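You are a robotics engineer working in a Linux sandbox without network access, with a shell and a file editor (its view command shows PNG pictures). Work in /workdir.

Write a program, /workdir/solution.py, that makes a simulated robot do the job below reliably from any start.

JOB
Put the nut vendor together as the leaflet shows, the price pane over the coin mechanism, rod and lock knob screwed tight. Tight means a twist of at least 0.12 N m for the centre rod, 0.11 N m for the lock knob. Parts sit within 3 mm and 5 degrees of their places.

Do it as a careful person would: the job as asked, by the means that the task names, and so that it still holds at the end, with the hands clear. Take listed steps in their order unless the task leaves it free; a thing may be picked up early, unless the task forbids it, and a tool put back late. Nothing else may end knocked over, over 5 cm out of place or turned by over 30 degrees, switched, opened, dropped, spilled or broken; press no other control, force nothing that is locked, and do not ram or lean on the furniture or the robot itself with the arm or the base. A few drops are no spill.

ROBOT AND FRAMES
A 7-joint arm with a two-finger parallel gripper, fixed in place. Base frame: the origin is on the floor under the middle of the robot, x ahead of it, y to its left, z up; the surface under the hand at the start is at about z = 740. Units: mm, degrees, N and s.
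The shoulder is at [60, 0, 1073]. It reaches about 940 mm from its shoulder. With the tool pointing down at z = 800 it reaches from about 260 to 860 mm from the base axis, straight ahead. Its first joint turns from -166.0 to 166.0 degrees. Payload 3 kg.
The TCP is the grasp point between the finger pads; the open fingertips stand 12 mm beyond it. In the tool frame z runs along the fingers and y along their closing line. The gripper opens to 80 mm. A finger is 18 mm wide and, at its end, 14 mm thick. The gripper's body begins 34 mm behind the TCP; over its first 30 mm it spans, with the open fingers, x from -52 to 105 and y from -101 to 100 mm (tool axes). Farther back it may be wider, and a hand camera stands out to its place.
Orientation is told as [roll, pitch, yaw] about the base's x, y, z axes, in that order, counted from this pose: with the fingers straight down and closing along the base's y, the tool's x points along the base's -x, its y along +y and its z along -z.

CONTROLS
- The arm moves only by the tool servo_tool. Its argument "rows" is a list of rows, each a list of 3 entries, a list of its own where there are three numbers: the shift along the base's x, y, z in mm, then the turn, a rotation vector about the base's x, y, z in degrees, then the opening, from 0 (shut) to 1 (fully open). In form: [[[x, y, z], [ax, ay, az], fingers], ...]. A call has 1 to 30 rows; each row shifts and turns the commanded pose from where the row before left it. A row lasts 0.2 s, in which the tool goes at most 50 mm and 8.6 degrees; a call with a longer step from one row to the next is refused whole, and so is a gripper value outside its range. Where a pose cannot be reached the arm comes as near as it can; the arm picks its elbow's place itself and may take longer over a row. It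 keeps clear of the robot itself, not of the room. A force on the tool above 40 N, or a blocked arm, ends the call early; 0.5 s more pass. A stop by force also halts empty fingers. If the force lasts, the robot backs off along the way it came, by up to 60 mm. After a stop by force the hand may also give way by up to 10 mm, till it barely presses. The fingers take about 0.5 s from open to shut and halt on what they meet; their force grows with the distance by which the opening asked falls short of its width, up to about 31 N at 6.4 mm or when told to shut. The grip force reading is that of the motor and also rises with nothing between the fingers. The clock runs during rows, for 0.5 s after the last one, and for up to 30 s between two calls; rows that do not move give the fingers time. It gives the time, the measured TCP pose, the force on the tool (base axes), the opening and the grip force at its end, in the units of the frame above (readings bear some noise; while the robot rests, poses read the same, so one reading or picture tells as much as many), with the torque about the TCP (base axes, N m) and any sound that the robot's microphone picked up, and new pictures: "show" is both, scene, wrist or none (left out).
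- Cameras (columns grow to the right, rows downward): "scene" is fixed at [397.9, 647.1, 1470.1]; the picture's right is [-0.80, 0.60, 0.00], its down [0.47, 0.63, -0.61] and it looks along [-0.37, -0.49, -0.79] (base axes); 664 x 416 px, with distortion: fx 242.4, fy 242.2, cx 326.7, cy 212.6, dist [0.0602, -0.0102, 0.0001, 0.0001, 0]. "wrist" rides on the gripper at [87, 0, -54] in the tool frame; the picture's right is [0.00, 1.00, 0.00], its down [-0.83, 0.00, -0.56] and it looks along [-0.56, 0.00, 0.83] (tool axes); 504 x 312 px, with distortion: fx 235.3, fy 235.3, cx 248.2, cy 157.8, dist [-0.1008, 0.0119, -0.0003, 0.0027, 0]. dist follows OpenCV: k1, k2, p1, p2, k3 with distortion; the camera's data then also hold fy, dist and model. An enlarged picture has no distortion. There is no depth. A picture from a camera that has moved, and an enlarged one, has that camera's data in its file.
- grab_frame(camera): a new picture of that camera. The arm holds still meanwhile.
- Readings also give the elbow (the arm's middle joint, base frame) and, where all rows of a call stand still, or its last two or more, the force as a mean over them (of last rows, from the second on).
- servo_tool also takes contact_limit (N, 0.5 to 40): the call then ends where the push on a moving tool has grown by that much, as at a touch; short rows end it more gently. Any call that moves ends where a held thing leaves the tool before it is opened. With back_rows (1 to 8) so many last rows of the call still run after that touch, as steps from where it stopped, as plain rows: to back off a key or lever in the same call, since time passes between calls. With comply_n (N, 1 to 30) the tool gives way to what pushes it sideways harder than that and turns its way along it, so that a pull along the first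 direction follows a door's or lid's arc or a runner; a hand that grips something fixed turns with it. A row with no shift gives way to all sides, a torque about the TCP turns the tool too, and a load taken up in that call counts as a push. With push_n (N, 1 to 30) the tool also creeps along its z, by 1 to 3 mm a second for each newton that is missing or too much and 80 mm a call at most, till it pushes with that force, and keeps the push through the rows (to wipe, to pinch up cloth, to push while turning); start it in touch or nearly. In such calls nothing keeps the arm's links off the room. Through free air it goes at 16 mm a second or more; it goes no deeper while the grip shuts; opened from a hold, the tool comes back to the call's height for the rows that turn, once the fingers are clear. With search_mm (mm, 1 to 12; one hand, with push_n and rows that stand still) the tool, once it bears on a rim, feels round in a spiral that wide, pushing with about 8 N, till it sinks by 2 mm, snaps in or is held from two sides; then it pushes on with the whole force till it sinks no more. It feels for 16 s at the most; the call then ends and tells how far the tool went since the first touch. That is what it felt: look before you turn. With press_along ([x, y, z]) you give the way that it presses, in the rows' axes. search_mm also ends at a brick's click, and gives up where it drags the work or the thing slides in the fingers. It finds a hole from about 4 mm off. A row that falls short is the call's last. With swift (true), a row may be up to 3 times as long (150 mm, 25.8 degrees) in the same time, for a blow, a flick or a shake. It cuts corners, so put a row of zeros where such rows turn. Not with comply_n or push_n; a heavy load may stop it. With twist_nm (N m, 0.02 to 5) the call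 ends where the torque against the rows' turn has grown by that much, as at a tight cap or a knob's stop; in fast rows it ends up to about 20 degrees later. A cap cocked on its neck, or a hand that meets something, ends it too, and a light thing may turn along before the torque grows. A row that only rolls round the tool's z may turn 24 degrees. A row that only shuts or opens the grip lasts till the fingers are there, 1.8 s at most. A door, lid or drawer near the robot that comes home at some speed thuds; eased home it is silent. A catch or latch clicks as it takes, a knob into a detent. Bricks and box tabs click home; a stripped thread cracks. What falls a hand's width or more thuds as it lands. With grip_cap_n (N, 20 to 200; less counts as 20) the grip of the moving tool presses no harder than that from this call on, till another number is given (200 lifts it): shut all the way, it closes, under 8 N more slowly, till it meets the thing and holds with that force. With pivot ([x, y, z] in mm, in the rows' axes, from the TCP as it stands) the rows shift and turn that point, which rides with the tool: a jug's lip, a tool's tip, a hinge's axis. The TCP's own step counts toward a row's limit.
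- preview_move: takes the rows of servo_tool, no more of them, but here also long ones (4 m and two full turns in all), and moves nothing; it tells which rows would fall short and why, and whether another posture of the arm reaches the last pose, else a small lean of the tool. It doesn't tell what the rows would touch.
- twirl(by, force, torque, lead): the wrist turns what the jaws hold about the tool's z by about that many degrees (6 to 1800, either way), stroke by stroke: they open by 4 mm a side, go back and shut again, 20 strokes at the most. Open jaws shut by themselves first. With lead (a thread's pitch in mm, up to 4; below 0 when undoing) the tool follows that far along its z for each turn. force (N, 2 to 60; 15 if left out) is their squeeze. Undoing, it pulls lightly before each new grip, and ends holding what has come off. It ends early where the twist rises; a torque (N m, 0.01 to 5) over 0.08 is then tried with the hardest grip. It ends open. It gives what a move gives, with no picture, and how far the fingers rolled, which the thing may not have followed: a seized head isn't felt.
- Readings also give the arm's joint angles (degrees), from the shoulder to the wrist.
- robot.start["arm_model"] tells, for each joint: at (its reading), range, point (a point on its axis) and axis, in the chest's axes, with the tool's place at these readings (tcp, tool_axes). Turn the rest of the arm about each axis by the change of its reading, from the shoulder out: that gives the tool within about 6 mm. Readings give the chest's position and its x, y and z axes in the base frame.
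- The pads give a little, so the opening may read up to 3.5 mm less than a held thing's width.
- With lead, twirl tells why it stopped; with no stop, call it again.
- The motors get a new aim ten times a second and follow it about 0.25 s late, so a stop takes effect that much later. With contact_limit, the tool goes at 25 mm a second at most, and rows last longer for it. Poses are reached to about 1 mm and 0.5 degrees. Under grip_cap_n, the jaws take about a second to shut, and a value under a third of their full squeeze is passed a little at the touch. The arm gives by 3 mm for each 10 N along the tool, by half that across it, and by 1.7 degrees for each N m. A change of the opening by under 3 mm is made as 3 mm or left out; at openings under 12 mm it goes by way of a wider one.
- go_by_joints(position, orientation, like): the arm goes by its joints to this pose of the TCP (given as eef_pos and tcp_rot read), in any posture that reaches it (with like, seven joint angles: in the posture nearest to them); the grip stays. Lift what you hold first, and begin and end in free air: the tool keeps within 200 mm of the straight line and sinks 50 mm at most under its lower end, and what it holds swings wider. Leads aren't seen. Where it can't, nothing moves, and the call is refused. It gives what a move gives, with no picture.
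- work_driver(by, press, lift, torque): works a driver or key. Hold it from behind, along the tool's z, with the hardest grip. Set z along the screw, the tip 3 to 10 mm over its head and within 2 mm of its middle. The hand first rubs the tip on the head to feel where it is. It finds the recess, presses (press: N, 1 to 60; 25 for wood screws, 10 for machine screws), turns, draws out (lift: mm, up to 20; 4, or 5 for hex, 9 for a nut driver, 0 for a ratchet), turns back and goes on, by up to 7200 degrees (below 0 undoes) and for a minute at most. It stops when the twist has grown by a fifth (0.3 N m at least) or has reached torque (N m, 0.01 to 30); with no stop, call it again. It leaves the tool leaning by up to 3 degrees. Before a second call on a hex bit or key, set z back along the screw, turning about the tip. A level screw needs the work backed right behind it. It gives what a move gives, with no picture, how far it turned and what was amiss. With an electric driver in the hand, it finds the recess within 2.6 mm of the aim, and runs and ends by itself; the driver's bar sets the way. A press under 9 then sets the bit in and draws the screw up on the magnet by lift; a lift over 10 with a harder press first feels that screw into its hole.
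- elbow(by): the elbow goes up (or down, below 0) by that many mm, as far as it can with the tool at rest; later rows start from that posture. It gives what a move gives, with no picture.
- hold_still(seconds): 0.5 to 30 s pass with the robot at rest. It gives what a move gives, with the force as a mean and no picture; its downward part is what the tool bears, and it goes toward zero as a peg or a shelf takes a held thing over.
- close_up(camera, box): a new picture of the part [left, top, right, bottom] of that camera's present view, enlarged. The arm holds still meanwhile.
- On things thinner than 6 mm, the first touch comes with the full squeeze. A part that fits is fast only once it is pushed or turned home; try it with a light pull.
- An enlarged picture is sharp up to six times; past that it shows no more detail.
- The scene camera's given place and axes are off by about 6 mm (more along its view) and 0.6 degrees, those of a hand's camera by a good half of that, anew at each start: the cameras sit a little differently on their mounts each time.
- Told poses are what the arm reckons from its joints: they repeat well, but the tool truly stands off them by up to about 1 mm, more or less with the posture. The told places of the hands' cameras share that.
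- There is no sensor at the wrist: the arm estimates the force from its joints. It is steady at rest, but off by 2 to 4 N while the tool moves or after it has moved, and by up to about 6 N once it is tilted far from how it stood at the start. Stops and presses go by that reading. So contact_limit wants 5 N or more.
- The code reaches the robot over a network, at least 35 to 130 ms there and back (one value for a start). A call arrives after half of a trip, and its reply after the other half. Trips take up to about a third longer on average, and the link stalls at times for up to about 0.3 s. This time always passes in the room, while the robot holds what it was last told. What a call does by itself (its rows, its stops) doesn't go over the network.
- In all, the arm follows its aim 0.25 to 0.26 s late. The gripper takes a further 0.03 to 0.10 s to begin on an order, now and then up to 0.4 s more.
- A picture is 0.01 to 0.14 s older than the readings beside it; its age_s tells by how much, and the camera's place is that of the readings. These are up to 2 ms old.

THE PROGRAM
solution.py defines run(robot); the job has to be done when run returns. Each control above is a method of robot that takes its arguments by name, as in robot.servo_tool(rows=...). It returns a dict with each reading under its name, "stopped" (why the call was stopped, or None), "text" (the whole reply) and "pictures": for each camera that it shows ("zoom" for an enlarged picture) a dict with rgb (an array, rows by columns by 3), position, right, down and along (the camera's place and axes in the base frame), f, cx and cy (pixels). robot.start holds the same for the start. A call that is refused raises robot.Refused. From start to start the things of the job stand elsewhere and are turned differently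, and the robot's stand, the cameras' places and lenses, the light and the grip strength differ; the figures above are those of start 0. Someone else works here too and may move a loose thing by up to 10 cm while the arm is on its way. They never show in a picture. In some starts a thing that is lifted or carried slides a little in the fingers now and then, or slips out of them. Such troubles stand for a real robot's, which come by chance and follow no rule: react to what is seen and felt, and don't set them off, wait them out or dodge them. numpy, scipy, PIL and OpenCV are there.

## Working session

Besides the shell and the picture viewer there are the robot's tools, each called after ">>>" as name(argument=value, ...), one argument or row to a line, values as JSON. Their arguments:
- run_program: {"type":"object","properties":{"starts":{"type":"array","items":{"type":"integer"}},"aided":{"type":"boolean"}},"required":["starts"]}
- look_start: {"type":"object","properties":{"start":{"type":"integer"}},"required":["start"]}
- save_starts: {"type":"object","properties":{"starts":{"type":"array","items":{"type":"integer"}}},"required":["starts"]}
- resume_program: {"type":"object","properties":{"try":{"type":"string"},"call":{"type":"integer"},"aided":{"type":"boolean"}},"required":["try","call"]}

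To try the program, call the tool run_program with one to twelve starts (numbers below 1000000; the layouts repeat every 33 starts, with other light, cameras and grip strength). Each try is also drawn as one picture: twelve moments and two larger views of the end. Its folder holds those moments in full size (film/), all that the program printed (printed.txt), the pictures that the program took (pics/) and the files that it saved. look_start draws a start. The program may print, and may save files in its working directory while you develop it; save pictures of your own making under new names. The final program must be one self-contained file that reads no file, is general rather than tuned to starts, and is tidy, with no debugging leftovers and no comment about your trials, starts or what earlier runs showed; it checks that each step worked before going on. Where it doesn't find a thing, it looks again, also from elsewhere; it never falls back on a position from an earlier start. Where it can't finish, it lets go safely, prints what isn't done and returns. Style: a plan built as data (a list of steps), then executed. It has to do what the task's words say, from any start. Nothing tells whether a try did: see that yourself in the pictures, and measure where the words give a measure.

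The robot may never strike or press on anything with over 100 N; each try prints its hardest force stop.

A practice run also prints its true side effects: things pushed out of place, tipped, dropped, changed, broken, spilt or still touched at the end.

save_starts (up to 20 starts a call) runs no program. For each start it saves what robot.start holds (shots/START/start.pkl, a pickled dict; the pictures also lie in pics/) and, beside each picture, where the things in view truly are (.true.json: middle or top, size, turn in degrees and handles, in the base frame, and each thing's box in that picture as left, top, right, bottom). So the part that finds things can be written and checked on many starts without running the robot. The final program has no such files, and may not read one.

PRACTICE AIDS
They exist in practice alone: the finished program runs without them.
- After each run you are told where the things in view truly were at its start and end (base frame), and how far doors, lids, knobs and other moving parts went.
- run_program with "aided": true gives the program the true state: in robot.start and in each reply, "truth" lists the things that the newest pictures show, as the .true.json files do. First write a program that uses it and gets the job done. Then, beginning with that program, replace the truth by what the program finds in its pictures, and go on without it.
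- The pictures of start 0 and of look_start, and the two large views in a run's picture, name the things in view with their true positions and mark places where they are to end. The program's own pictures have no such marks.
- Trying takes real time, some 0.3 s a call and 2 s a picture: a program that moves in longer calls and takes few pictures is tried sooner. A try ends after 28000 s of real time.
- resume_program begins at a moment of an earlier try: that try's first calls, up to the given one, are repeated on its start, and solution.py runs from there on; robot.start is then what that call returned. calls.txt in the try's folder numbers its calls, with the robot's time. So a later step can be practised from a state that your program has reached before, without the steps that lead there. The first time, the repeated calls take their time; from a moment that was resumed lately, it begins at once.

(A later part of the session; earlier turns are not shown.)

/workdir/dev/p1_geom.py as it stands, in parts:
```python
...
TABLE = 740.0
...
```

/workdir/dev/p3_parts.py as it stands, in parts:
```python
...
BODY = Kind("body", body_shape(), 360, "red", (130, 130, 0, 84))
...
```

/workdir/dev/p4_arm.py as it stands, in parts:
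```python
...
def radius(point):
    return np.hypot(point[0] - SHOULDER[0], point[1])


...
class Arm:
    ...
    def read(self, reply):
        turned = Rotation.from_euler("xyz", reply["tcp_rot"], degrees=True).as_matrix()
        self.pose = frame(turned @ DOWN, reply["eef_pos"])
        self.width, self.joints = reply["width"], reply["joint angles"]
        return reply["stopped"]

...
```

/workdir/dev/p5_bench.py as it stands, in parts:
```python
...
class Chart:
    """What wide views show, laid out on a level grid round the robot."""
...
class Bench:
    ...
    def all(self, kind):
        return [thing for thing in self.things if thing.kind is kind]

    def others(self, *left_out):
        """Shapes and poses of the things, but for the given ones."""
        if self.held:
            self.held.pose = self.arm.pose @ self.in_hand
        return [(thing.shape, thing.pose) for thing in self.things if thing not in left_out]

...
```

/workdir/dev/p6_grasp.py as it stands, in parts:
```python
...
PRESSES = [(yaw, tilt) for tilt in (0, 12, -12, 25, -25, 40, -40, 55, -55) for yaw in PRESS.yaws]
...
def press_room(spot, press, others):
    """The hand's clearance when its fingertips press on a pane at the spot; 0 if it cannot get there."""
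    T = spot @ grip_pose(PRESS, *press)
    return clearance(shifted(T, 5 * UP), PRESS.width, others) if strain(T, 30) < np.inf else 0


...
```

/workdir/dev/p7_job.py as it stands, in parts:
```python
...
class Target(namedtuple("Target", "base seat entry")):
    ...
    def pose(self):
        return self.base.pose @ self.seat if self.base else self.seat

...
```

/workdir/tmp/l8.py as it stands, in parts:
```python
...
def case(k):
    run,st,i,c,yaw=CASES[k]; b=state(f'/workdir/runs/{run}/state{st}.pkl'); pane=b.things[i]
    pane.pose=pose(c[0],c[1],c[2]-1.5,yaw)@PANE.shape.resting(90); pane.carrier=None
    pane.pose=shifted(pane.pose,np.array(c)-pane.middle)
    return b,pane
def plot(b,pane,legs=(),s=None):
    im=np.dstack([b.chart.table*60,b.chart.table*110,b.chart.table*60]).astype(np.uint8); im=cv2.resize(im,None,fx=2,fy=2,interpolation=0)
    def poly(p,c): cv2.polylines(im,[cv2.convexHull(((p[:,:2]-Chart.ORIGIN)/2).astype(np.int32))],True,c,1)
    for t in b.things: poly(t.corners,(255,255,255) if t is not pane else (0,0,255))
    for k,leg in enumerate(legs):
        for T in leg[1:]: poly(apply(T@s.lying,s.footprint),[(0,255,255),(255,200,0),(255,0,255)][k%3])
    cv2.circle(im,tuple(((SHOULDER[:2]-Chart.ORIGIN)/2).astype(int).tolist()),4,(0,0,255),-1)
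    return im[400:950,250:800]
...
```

View /workdir/tmp/m.png

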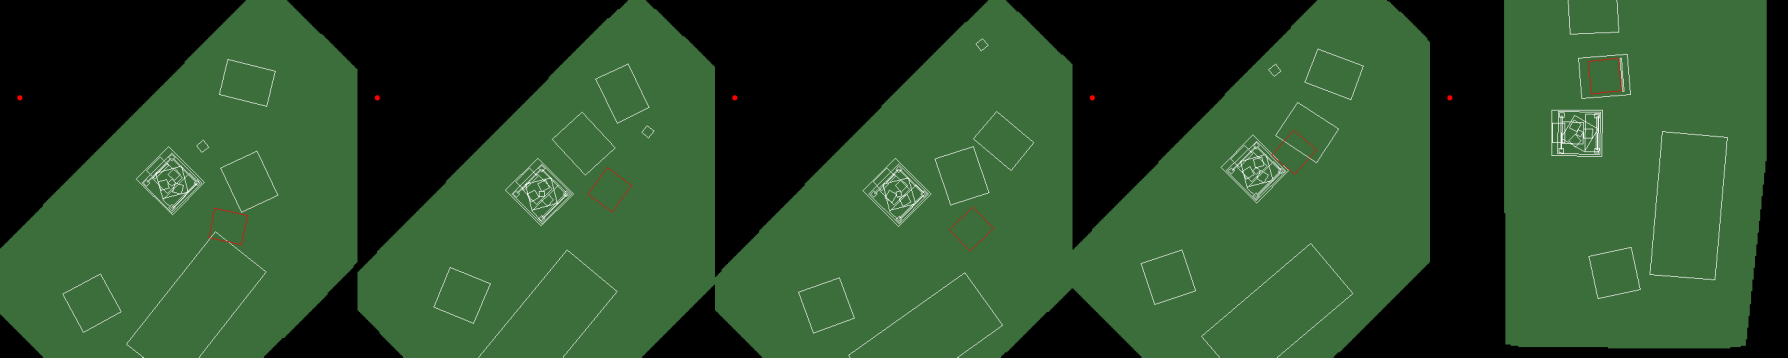

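```bash
cd /workdir && cat > tmp/l9.py <<'EOF'
__name__='x'; exec(open('/workdir/tmp/l8.py').read())
I=[]
for k in sys.argv[1:]:
    b,pane=case(k); O=b.others(pane); im=plot(b,pane).copy(); c=b.all(BODY)[0].middle
    for x in np.arange(-100,340,20):
        for y in np.arange(-200,280,20):
            p=c+(x,y,0); spot=pose(p[0],p[1],TABLE,0)
            if radius(p)>900 or max(abs(x),abs(y))<70: continue
            ok=next((1 for q in PRESSES[::2] if press_room(spot,q,O)>1),0)
            u=((p[:2]-Chart.ORIGIN)/2-(250,400)).astype(int)
            cv2.circle(im,tuple(u.tolist()),2,(0,255,255) if ok else (0,0,160),-1)
    cv2.imwrite(f'/workdir/tmp/w_{k}.png',im[130:480,160:500])
EOF
(OMP_NUM_THREADS=1 python3 tmp/l9.py 33 57 & OMP_NUM_THREADS=1 python3 tmp/l9.py 35 46; wait); python3 -c "
import cv2,numpy as np
cv2.imwrite('/workdir/tmp/m.png',np.hstack([cv2.imread(f'/workdir/tmp/w_{k}.png') for k in (33,35,57,46)]))"; sed -n 84,93p dev/p3_parts.py; grep -n "^PALM" -A6 dev/p3_parts.py; grep -n "def finger_shape" -A10 dev/p3_parts.py
```

```text
def leaflet_shape():
    """The leaning leaflet and its easel, as steps that begin at its lower edge."""
    return Shape([block(-220, 220, 0.5 * z - 10, 190, z, z + 15) for z in range(0, 270, 15)], 8.0)


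CORNERS = [(x, y) for x in (-54.6, 54.6) for y in (-54.6, 54.6)]
POCKETS = [(26.3 * np.cos(a), 26.3 * np.sin(a)) for a in np.radians([90, 210, 330])]
POST_HOLES = [(x, y) for x in (-28, 28) for y in (0, 50)]
ROD_HOLE = (0, -50)
SLOTS = (-54, -18, 18, 54)
131:PALM = Shape([block(-23, 23, -101, 101, -64, -34), block(-32, 32, -104, 104, -100, -64),
132-              block(-46, 46, -104, 104, -160, -100), block(-52, -23, -23, 23, -90, -34),
133-              block(23, 106, -18, 18, -100, -38)], 12.0)
124:def finger_shape(opening, pads=True):
125-    """Both fingers in the tool's frame."""
126-    pieces = ((11, 27, -34, -11), (10, 20, -11, -5), (9, 14.5, -5, 11.5))[:3 if pads else 2]
127-    return Shape([block(-half, half, side * opening / 2, side * (opening / 2 + thick), z0, z1)
128-                  for side in (-1, 1) for half, thick, z0, z1 in pieces], 3.0)
129-
130-
131-PALM = Shape([block(-23, 23, -101, 101, -64, -34), block(-32, 32, -104, 104, -100, -64),
132-              block(-46, 46, -104, 104, -160, -100), block(-52, -23, -23, 23, -90, -34),
133-              block(23, 106, -18, 18, -100, -38)], 12.0)
```

View /workdir/tmp/m.png

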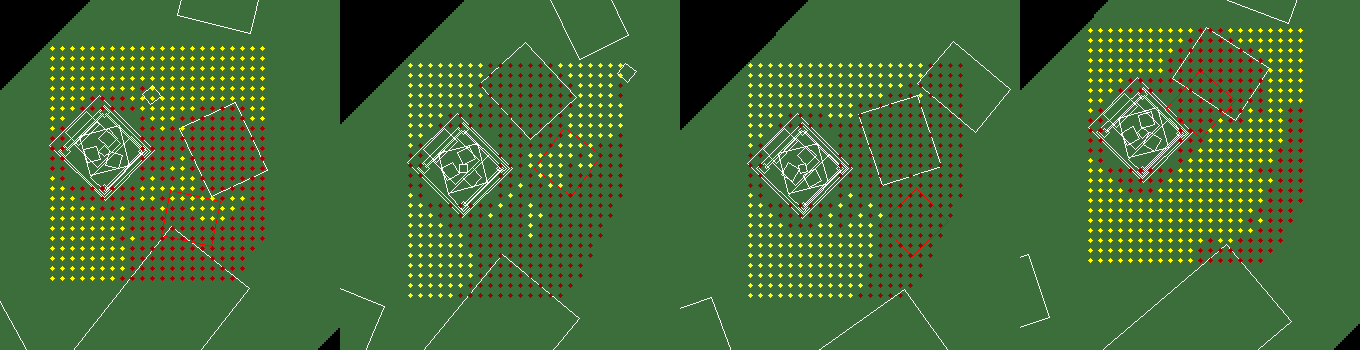

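```bash
cd /workdir; ls; cat build.sh; wc -l dev/*.py
```

```text
__pycache__
build.sh
dev
last.txt
pics
resume.txt
runs
sheet.sh
shots
solution.py
start0
tmp
tools_mont.py
#!/bin/bash
# build.sh [test file]: dev build; build.sh final: clean build
cd /workdir/dev
if [ "$1" = final ]; then cat p[0-9]_*.py > ../solution.py; else cat p[0-9]_*.py tail.py $@ > ../solution.py; fi
python3 -m py_compile ../solution.py
    37 dev/cal.py
   106 dev/core.py
    27 dev/dry.py
    38 dev/mk.py
    10 dev/off.py
   227 dev/p1_geom.py
   244 dev/p2_vision.py
   133 dev/p3_parts.py
   225 dev/p4_arm.py
   537 dev/p5_bench.py
   305 dev/p6_grasp.py
   683 dev/p7_job.py
    35 dev/synth.py
    14 dev/t_cal.py
    32 dev/t_drop.py
    15 dev/t_flat.py
    38 dev/t_inject.py
    17 dev/t_job.py
    15 dev/t_lean.py
    11 dev/t_pane.py
    46 dev/t_pdrop.py
     6 dev/t_stock.py
    12 dev/t_tight.py
    16 dev/t_watch.py
    16 dev/t_x.py
   132 dev/tail.py
    12 dev/vl.py
    42 dev/xl.py
  3031 total
```

```bash
cd /workdir/dev; cat p1_geom.py p2_vision.py
```

```text
import contextlib
import copy
import functools
import heapq
import itertools
from collections import namedtuple

import cv2
import numpy as np
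from scipy.spatial.transform import Rotation

TABLE = 740.0
UP = np.array([0.0, 0.0, 1.0])
SIX_WAYS = np.vstack([np.eye(3), -np.eye(3)])
DICE = np.random.default_rng(0)


# ---------------------------------------------------------------- poses

def pose(x=0.0, y=0.0, z=0.0, yaw=0.0):
    c, s = np.cos(np.radians(yaw)), np.sin(np.radians(yaw))
    return np.array([[c, -s, 0, x], [s, c, 0, y], [0, 0, 1, z], [0, 0, 0, 1.0]])


def frame(rot=np.eye(3), at=(0, 0, 0)):
    T = np.eye(4)
    T[:3, :3], T[:3, 3] = rot, at
    return T


def turn(vector):
    return Rotation.from_rotvec(np.asarray(vector, float), degrees=True).as_matrix()


def turn_between(A, B):
    """Rotation vector (degrees, base axes) that takes pose A's axes to pose B's."""
    return Rotation.from_matrix(B[:3, :3] @ A[:3, :3].T).as_rotvec(degrees=True)


def inv(T):
    return np.linalg.inv(T)


def apply(T, points):
    return np.asarray(points, float) @ T[:3, :3].T + T[:3, 3]


def shifted(T, by):
    return frame(T[:3, :3], T[:3, 3] + by)


def nudged(T, step, about):
    """T shifted by step[:3] and turned by step[3:] (degrees) about a point."""
    R = turn(step[3:])
    return frame(R @ T[:3, :3], about + R @ (T[:3, 3] - about) + step[:3])


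def upright(T, z):
    """T standing level at the height z."""
    return pose(T[0, 3], T[1, 3], z, yaw_of(T))


def yaw_of(T):
    return np.degrees(np.arctan2(T[1, 0] - T[0, 1], T[0, 0] + T[1, 1]))


def lean_of(T):
    """The angle by which T leans from upright, counted about its own x."""
    return np.degrees(np.copysign(np.arccos(np.clip(T[2, 2], -1, 1)), T[2, 1]))


def wrap(angle, period=360.0):
    return (angle + period / 2) % period - period / 2


def norm(v):
    return np.linalg.norm(v, axis=-1)


def unit(v):
    return v / np.maximum(norm(v), 1e-9)[..., None]


# ---------------------------------------------------------------- shapes

class Prism:
    """An upright prism, round or with a convex outline; a hole if cut."""

    def __init__(self, z0, z1, outline=None, centre=None, radius=None, cut=False, edges="tbs"):
        self.z0, self.z1, self.cut, self.edges = z0, z1, cut, edges
        self.outline, self.centre, self.radius = outline, centre, radius
        if outline is not None:
            side = unit(np.roll(outline, -1, 0) - outline)
            self.normals = np.c_[side[:, 1], -side[:, 0]]
            self.offsets = (self.normals * outline).sum(1)
        else:
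            angles = np.arange(16) * np.pi / 8
            outline = centre + radius * np.c_[np.cos(angles), np.sin(angles)]
        self.corners = np.array([(x, y, z) for x, y in outline for z in (z0, z1)])
        self.low, self.high = self.corners.min(0), self.corners.max(0)

    def holds(self, p):
        inside = (p[:, 2] >= self.z0) & (p[:, 2] <= self.z1)
        q = p[inside, :2]
        if self.outline is None:
            inside[inside] = ((q - self.centre) ** 2).sum(1) <= self.radius ** 2
        else:
            inside[inside] = (q @ self.normals.T <= self.offsets).all(1)
        return inside

    def samples(self, gap, edges):
        """Points and directions along the top (t), bottom (b) and upright (s) edges."""
        def line(a, b):
            n = min(int(norm(b - a) / gap + 0.937), 70 if a[2] == b[2] else 40)
            share = (np.arange(n) + 0.5)[:, None] / max(n, 1)
            return np.c_[a + share * (b - a), np.tile(unit(b - a), (n, 1))]

        out = [np.zeros((0, 6))]
        for z in [z for key, z in (("t", self.z1), ("b", self.z0)) if key in edges]:
            if self.outline is None:
                n = max(16, int(2 * np.pi * self.radius / gap + 0.437))
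                a = (np.arange(n) + 0.5) * 2 * np.pi / n
                ring = self.centre + self.radius * np.c_[np.cos(a), np.sin(a)]
                out.append(np.c_[ring, np.full(n, z), -np.sin(a), np.cos(a), np.zeros(n)])
            else:
                out += [line(np.r_[a, z], np.r_[b, z]) for a, b in zip(self.outline, np.roll(self.outline, -1, 0))]
        if self.outline is not None and "s" in edges:
            out += [line(np.r_[a, self.z0], np.r_[a, self.z1]) for a in self.outline]
        return np.vstack(out)


def block(x0, x1, y0, y1, z0, z1, **more):
    (x0, x1), (y0, y1) = sorted((x0, x1)), sorted((y0, y1))
    return Prism(z0, z1, outline=np.array([[x0, y0], [x1, y0], [x1, y1], [x0, y1]], float), **more)


def square(side, z0, z1, x=0.0, y=0.0, **more):
    return block(x - side / 2, x + side / 2, y - side / 2, y + side / 2, z0, z1, **more)


def disc(diameter, z0, z1, x=0.0, y=0.0, **more):
    return Prism(z0, z1, centre=np.array([x, y], float), radius=diameter / 2, **more)


class Shape:
    """Prisms added and cut in their order, with the outer edges that a picture can show."""

    def __init__(self, prisms, gap=2.0, clear=False):
        self.prisms, self.gap, self.clear = prisms, gap, clear
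        self.lows, self.highs = np.array([(p.low, p.high) for p in prisms if not p.cut]).transpose(1, 0, 2)
        self.low, self.high = self.lows.min(0), self.highs.max(0)
        self.middle, self.tall = (self.low + self.high) / 2, self.high[2] > 80
        self.corners = np.array(list(itertools.product(*zip(self.low, self.high))))
        self.outline = np.vstack([p.corners for p in prisms if not p.cut])
        self.points, self.tangents, self.outward = self.outer([p.samples(gap, p.edges) for p in prisms])
        rims = [self.outer([p.samples(max(gap, 2.5), "t")])[0] for p in prisms]
        self.walls = np.vstack([rim - depth * UP for p, rim in zip(prisms, rims)
                                for depth in np.arange(0, p.z1 - p.z0, 5)])

    def all_round(self):
        """The same shape with all of its edges, for views from any side."""
        prisms = [copy.copy(prism) for prism in self.prisms]
        for prism in prisms:
            prism.edges = "tbs"
        return Shape(prisms, max(self.gap, 1.0), self.clear)

    def resting(self, lean):
        """The shape's pose when it rests on the origin's level at that lean about its x, its middle over the origin."""
        T = frame(turn((lean, 0, 0)))
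        return shifted(T, -np.r_[apply(T, self.middle)[:2], apply(T, self.outline)[:, 2].min()])

    def outer(self, samples):
        """Those edge samples that lie on a convex edge: their points, directions and outward normals."""
        p, t = np.hsplit(np.vstack(samples), 2)
        a = unit(np.cross(t, np.where(np.abs(t[:, 2:]) > 0.5, [0.8, 0.6, 0], UP)))
        angles = np.radians(np.arange(16) * 22.5 + 11)[:, None, None]
        ring = np.cos(angles) * a + np.sin(angles) * np.cross(t, a)
        filled = self.holds((p + 0.2 * ring).reshape(-1, 3)).reshape(16, -1)
        kept = (filled.sum(0) > 0) & (filled.sum(0) < 7)
        return p[kept], t[kept], -unit((ring * filled[..., None]).sum(0))[kept]

    def holds(self, p):
        inside = np.zeros(len(p), bool)
        near = np.flatnonzero(((p >= self.low - 1) & (p <= self.high + 1)).all(1))
        for prism in self.prisms if len(near) else ():
            inside[near[prism.holds(p[near])]] = not prism.cut
        return inside

    def distance(self, points, most=np.inf):
        """The least distance, up to `most`, from the points to the boxes round the solid pieces; below 0 inside."""
        points = points[((points > self.low - most) & (points < self.high + most)).all(1)]
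        beyond = np.maximum(self.lows - points[:, None], points[:, None] - self.highs)
        return (norm(np.maximum(beyond, 0)) + np.minimum(beyond.max(-1), 0)).min(initial=most)

    def edges_from(self, eye):
        """The edges, with the flanks of round pieces as seen from the eye (own axes)."""
        out = [np.c_[self.points, self.tangents, self.outward]]
        for c in self.prisms:
            if c.outline is None and not c.cut and "s" in c.edges:
                d = eye[:2] - c.centre
                if norm(d) > 2 * c.radius:
                    n = int((c.z1 - c.z0) / self.gap + 0.937)
                    z = c.z0 + (np.arange(n) + 0.5) / n * (c.z1 - c.z0)
                    for side in (-1, 1):
                        a = np.arctan2(d[1], d[0]) + side * np.arccos(c.radius / norm(d))
                        r = np.array([np.cos(a), np.sin(a)])
                        out.append(np.c_[np.tile(c.centre + c.radius * r, (n, 1)), z, np.tile(np.r_[UP, r, 0], (n, 1))])
        out = np.vstack(out)
        return out[:, :3], out[:, 3:6], out[:, 6:]

    def hides(self, points, eye):
        """Which of the points this shape hides from the eye (own axes)."""
        hidden = np.zeros(len(points), bool)
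        ray = unit(eye - points)
        ray[np.abs(ray) < 1e-9] = 1e-9
        a, b = (self.low - points) / ray, (self.high - points) / ray
        near = np.maximum(np.minimum(a, b).max(1), 0)
        far = np.minimum(np.maximum(a, b).min(1), norm(eye - points))
        through = np.flatnonzero(far > near)
        if len(through) and not self.clear:
            steps = np.r_[0.1, 0.5, 1.0, np.arange(1.8, (far - near)[through].max(), 1.6)]
            along = near[through, None] + steps
            rows, cols = np.nonzero(along < far[through, None])
            hit = self.holds(points[through[rows]] + along[rows, cols, None] * ray[through[rows]])
            hidden[through[rows[hit]]] = True
        return hidden


# ---------------------------------------------------------------- pictures and fitting

class View:
    """A picture without distortion, its camera's pose, and the things that hide others in it."""

    def __init__(self, picture, mount=np.eye(4), screens=()):
        self.rgb, self.f = picture["rgb"], picture["f"]
        self.centre = np.array([picture["cx"], picture["cy"]]) - 0.5
        axes = np.array([picture["right"], picture["down"], picture["along"]]).T
        self.told = frame(Rotation.from_matrix(axes).as_matrix(), picture["position"])
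        self.pose = self.told @ mount
        self.size = np.array(self.rgb.shape[1::-1])
        self.screens = list(screens)
        self.smooth = cv2.GaussianBlur(self.rgb.astype(np.float32), (0, 0), 0.7)

    @property
    def eye(self):
        return self.pose[:3, 3]

    def project(self, points):
        q = (points - self.eye) @ self.pose[:3, :3]
        return q[..., :2] / np.maximum(q[..., 2:], 1.0) * self.f + self.centre

    def within(self, pixels, margin=3):
        return ((pixels > margin) & (pixels < self.size - 1 - margin)).all(-1)

    def scale(self, point):
        """Pixels to a millimetre at that point."""
        return self.f / max((point - self.eye) @ self.pose[:3, 2], 1.0)

    def colours(self, pixels):
        flat = pixels.reshape(len(pixels), -1, 2).astype(np.float32)
        got = cv2.remap(self.smooth, flat, None, cv2.INTER_CUBIC, borderMode=cv2.BORDER_REPLICATE)
        return got.reshape(pixels.shape[:-1] + (3,))

    def hidden(self, points, others=()):
        out = np.zeros(len(points), bool)
        for shape, T in [*others, *self.screens]:
            out |= shape.hides(apply(inv(T), points), apply(inv(T), self.eye))
        return out

    def visible(self, shape, T, others=(), most=1500):
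        """The shape's edge points and directions (own axes) that this view shows."""
        p, t, outward = (a[::1 + len(a) // most] for a in shape.edges_from(apply(inv(T), self.eye)))
        keep = self.within(self.project(apply(T, p)))
        keep &= norm(np.cross(unit(apply(inv(T), self.eye) - p), t)) > 0.2
        keep[keep] = ~self.hidden(apply(T, p[keep] + 0.15 * outward[keep]), [(shape, T), *others])
        return p[keep], t[keep]

    def lines(self, T, p, t):
        """Pixels of edge points and the unit normals of their edges in the picture."""
        at = self.project(apply(T, p))
        along = unit(self.project(apply(T, p + 0.1 * t)) - at)
        return at, np.c_[-along[:, 1], along[:, 0]]

    def edges_near(self, at, normal, reach):
        """For each point, the offset to the likeliest edge along its normal, and that edge's strength."""
        steps = np.arange(-reach - 1.5, reach + 1.6, 0.5)
        along = np.c_[normal[:, 1], -normal[:, 0]]
        grid = at[:, None] + steps[:, None] * normal[:, None]
        strip = np.mean([self.colours(grid + k * along[:, None]) for k in (-1.5, 0, 1.5)], 0)
        slope = norm(strip[:, 2:] - strip[:, :-2])
        steps = steps[2:-2]
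        left, mid, right = slope[:, :-2], slope[:, 1:-1], slope[:, 2:]
        strength = np.clip((mid - 1.5) / (mid + 5.0), 0, 1) * ((mid >= left) & (mid > right))
        best = np.argmax(strength * np.exp(-0.5 * (steps / (0.8 * reach)) ** 2), 1)
        pick = np.arange(len(at)), best
        bend = np.minimum(left[pick] - 2 * mid[pick] + right[pick], -1e-6)
        return steps[best] + np.clip(0.25 * (left[pick] - right[pick]) / bend, -0.5, 0.5), strength[pick]

    def strip_end(self, point, across, reach, second):
        """The end of a strip 3 mm wide, within reach of the point.

        There the strip changes its look, and again `second` mm on, while the ground beside it does not.
        """
        middles = point + np.arange(-reach, reach, 0.1)[:, None] * unit(np.cross(point - self.eye, across))
        lanes = np.array([-0.75, -0.25, 0.25, 0.75]) + np.array([[0], [-3.4], [3.4]])
        pixels = self.project(middles[:, None, None] + lanes[..., None] * across)
        profile = cv2.blur(self.colours(pixels).mean(2), (1, 5))
        slope, middles = norm(profile[4:] - profile[:-4]), middles[2:-2]
        clarity = slope[:, 0] / (slope[:, 0] + 1.5 * slope[:, 1:].sum(1) + 30)
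        clarity += 0.8 * np.roll(clarity, -round(10 * second))
        return middles[np.argmax(clarity * (1.5 + np.exp(-(norm(middles - point) / 2) ** 2)))]

    def strip_offset(self, points, across):
        """How far across from the points lies the middle of a strip 2 to 3 mm wide."""
        steps = np.arange(-34, 35) * 0.1
        profile = self.colours(self.project(points[:, None] + steps[:, None] * across)).mean(0)
        slope = np.convolve(norm(profile[2:] - profile[:-2]), [1, 2, 1], "same")
        middles = np.arange(17, len(slope) - 17)
        mirrored = sum(np.minimum(slope[middles - half], slope[middles + half]) for half in range(8, 18))
        return steps[1 + middles[np.argmax(mirrored)]]

    def responses(self, spread):
        """For eight edge directions, how clearly such an edge runs within `spread` pixels."""
        gx, gy = (cv2.Sobel(self.smooth, -1, *d, ksize=3) / 8 for d in ((1, 0), (0, 1)))
        slopes = [norm(gx * np.cos(a) + gy * np.sin(a)) for a in np.arange(8) * np.pi / 8]
        size = 2 * int(spread) + 1
        kernel = cv2.getStructuringElement(cv2.MORPH_ELLIPSE, (size, size))
        out = []
        for k, slope in enumerate(slopes):
            clean = np.maximum(slope - 1.5 * slopes[k - 4] - 1.5, 0).astype(np.float32)
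            out.append(cv2.GaussianBlur(cv2.dilate(clean / (clean + 5), kernel), (0, 0), 0.5 + 0.5 * spread))
        return np.array(out)


def scan(views, shape, poses, shifts, spread, others=(), keep=1):
    """Tries each pose with each shift, `spread` mm apart; gives the best shift of the best poses.

    A place that a like shape takes up does not count.
    """
    scores = np.zeros((len(poses), len(shifts)))
    for view in views:
        maps = view.responses(0.6 * spread * view.scale(apply(poses[0], shape.middle)))
        for score, T in zip(scores, poses):
            p, t = view.visible(shape, T, others, 500)
            if len(p) >= 12:
                normal = view.lines(T, p, t)[1]
                bins = np.round(np.arctan2(normal[:, 1], normal[:, 0]) * 8 / np.pi).astype(int) % 8
                at = view.project(apply(T, p) + shifts[:, None])
                u, v = np.clip(np.round(at), 0, view.size - 1).astype(int).transpose(2, 0, 1)
                score += np.where(view.within(at, 0), maps[bins, v, u], 0.1).mean(1)
    middles = np.array([apply(T, shape.middle) for T in poses])[:, None] + shifts
    for twin in [at for other, at in others if (other.high == shape.high).all()]:
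        scores[norm(middles - apply(twin, shape.middle)) < 12] = 0
    best = np.argsort(-scores.max(1), kind="stable")[:keep]
    return [shifted(poses[k], shifts[scores[k].argmax()]) for k in best if scores[k].any()]


def level_scan(view, shape, T, span, count, yaws, others, keep=1):
    """A scan over level shifts up to `span` and the given turns."""
    grid = np.linspace(-span, span, 2 * count + 1)
    poses = [nudged(T, np.array([0, 0, 0, 0, 0, yaw]), apply(T, shape.middle)) for yaw in yaws]
    return scan([view], shape, poses, np.array([(x, y, 0) for x in grid for y in grid]), span / count, others, keep)


def adjust(items, slack, values, reaches):
    """Finds the values that draw shapes' edges onto the edges in pictures.

    items: (view, shape, place, others), where place(values) is the shape's pose.
    slack: how far each value is expected to lie from zero.
    Gives the values and, for each item, the numbers of edge points that fit and that are in view.
    """
    stiff = np.diag(1 / np.maximum(np.asarray(slack, float), 1e-3) ** 2)
    for k, reach in enumerate(reaches):
        if k in (0, 2):
            seen = [view.visible(shape, place(values), others) for view, shape, place, others in items]
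        counts = np.array([len(p) for p, _ in seen])
        if counts.sum() < 10:
            return values, 0 * counts, counts
        rows, errors, strengths = [], [], []
        for (view, _, place, _), (p, t) in zip(items, seen):
            if len(p):
                at, normal = view.lines(place(values), p, t)
                offset, strength = view.edges_near(at, normal, reach)
                moved = [view.project(apply(place(values + step), p)) for step in 0.01 * np.eye(len(values))]
                rows.append(((np.array(moved) - at) * normal).sum(-1).T / 0.01)
                errors.append(offset)
                strengths.append(strength)
        J, error, strength = np.vstack(rows), np.concatenate(errors), np.concatenate(strengths)
        trust = strength * np.repeat(np.minimum(1.0, 60 / np.maximum(counts, 1)), counts) / 0.35 ** 2
        step = np.zeros(len(values))
        for width in (1.5 * reach, 1.0 * reach, 0.7 * reach, 0.7 * reach):
            w = trust * np.clip(1 - ((error - J @ step) / width) ** 2, 0, 1) ** 2
            step = np.linalg.solve(J.T @ (J * w[:, None]) + stiff, J.T @ (w * error) - stiff @ values)
        values = values + step
    good = (np.abs(error - J @ step) < 0.9) & (strength > 0.2)
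    return values, np.array([part.sum() for part in np.split(good, np.cumsum(counts)[:-1])]), counts


Fit = namedtuple("Fit", "pose share points")


def fit(views, shape, prior, slack, others=(), start=None, about=None, axes=np.eye(3), reaches=(6, 4, 2.5, 1.5, 1.5)):
    """The shape's pose in the views, and the share of its visible edge points that lie on edges.

    slack: the expected error of `prior`, as shifts (mm) and turns (degrees)
    along `axes` about the shape's point `about`. The search begins at `start`.
    """
    about = shape.middle if about is None else about
    pivot = apply(prior, about)

    def place(values):
        return nudged(prior, np.r_[axes @ values[:3], axes @ values[3:]], pivot)

    start = prior if start is None else start
    values = np.r_[(apply(start, about) - pivot) @ axes, turn_between(prior, start) @ axes]
    values, good, counts = adjust([(view, shape, place, others) for view in views], slack, values, reaches)
    return Fit(place(values), good.sum() / max(counts.sum(), 1), int(counts.sum()))


ON_TABLE = (6, 6, 0.3, 0.1, 0.1, 6)
UNCALIBRATED = (6, 6, 6, 0.4, 0.4, 6)


def match(view, kind, rough, span, others=(), any_yaw=False, slack=ON_TABLE):
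    """The best fit of a part on the level of a rough pose, within `span` of it."""
    shape = kind.shape
    step = np.clip(400 / norm(rough[:2, :3] @ (shape.high - shape.low)), 2.5, 8)
    yaws = np.arange(0, kind.period, step) if any_yaw else step * np.arange(-2, 3)
    fits = [Fit(rough, 0.0, 0)]
    yaws, fine_yaws = (yaws, [-step / 3, 0, step / 3]) if kind.period else ([0], [0])
    for coarse in level_scan(view, shape, rough, span, 10, yaws, others, 3):
        for fine in level_scan(view, shape, coarse, 1 + span / 8, 5, fine_yaws, others):
            fits.append(fit([view], shape, fine, slack, others, reaches=(4, 3, 2, 1.5, 1.5)))
    best = max(fits, key=lambda found: found.share)
    if any_yaw and kind.period == 360 and best.points:
        pivot = apply(best.pose, (0, kind.patch[2], shape.middle[2]))
        for yaw in (90, 180, 270):
            turned = nudged(best.pose, np.array([0, 0, 0, 0, 0, yaw]), pivot)
            fits.append(fit([view], shape, turned, slack, others, reaches=(4, 3, 2, 1.5, 1.5)))
    return max(fits, key=lambda found: found.share)


def upended(shape):
    """The move that stands a shape on its head, in the same place."""
    return frame(turn((0, 180, 0)), (0, 0, shape.high[2]))


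def jostled(kind, T, by):
    """T turned at random by about that many degrees; a slender part with corners by more about its axis."""
    angles = DICE.normal(0, by, 3) * (1, 1, 2.7 if kind.period and kind.shape.tall else 1)
    return T @ nudged(np.eye(4), np.r_[0, 0, 0, angles], kind.shape.middle)


def match_fallen(views, kind, lean, place, others):
    """The best fit of a part that lies at about that lean near the place, in a view from above and slanting ones.

    Its share is cut where other things would hide much of the part, and is none if it would lie in the table.
    """
    shape = kind.shape.all_round
    lying = kind._replace(shape=shape, period=360 if lean % 180 else kind.period)
    poses = [match(views[0], lying, place @ shape.resting(lean), 30, others, any_yaw=True).pose]
    for spread, rise in ((3, 5), (2, 3), (1.3, 2), (0.8, 2)):
        poses += [jostled(kind, T, 2.4 * spread) for T in poses for _ in range(24 // len(poses))]
        shifts = np.vstack([np.zeros(3), spread * DICE.normal(0, (2.5, 2.5, rise), (1000, 3))])
        poses = scan(views, shape, poses, shifts, spread, others, 4) or poses[:1]
    fits = [fit(views, shape, T, (2, 2, 2, 3, 3, 3), others, reaches=(5, 4, 3, 2.5, 2, 2)) for T in poses]
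    T, share, points = max(fits, key=lambda found: found.share * found.points ** 0.5)
    whole = sum(len(view.visible(shape, T)[0]) for view in views)
    sunk = max(0, TABLE - apply(T, shape.outline)[:, 2].min())
    return Fit(shifted(T, sunk * UP), share * min(1, points / (0.7 * whole + 1)) * (sunk < 4), points)
```

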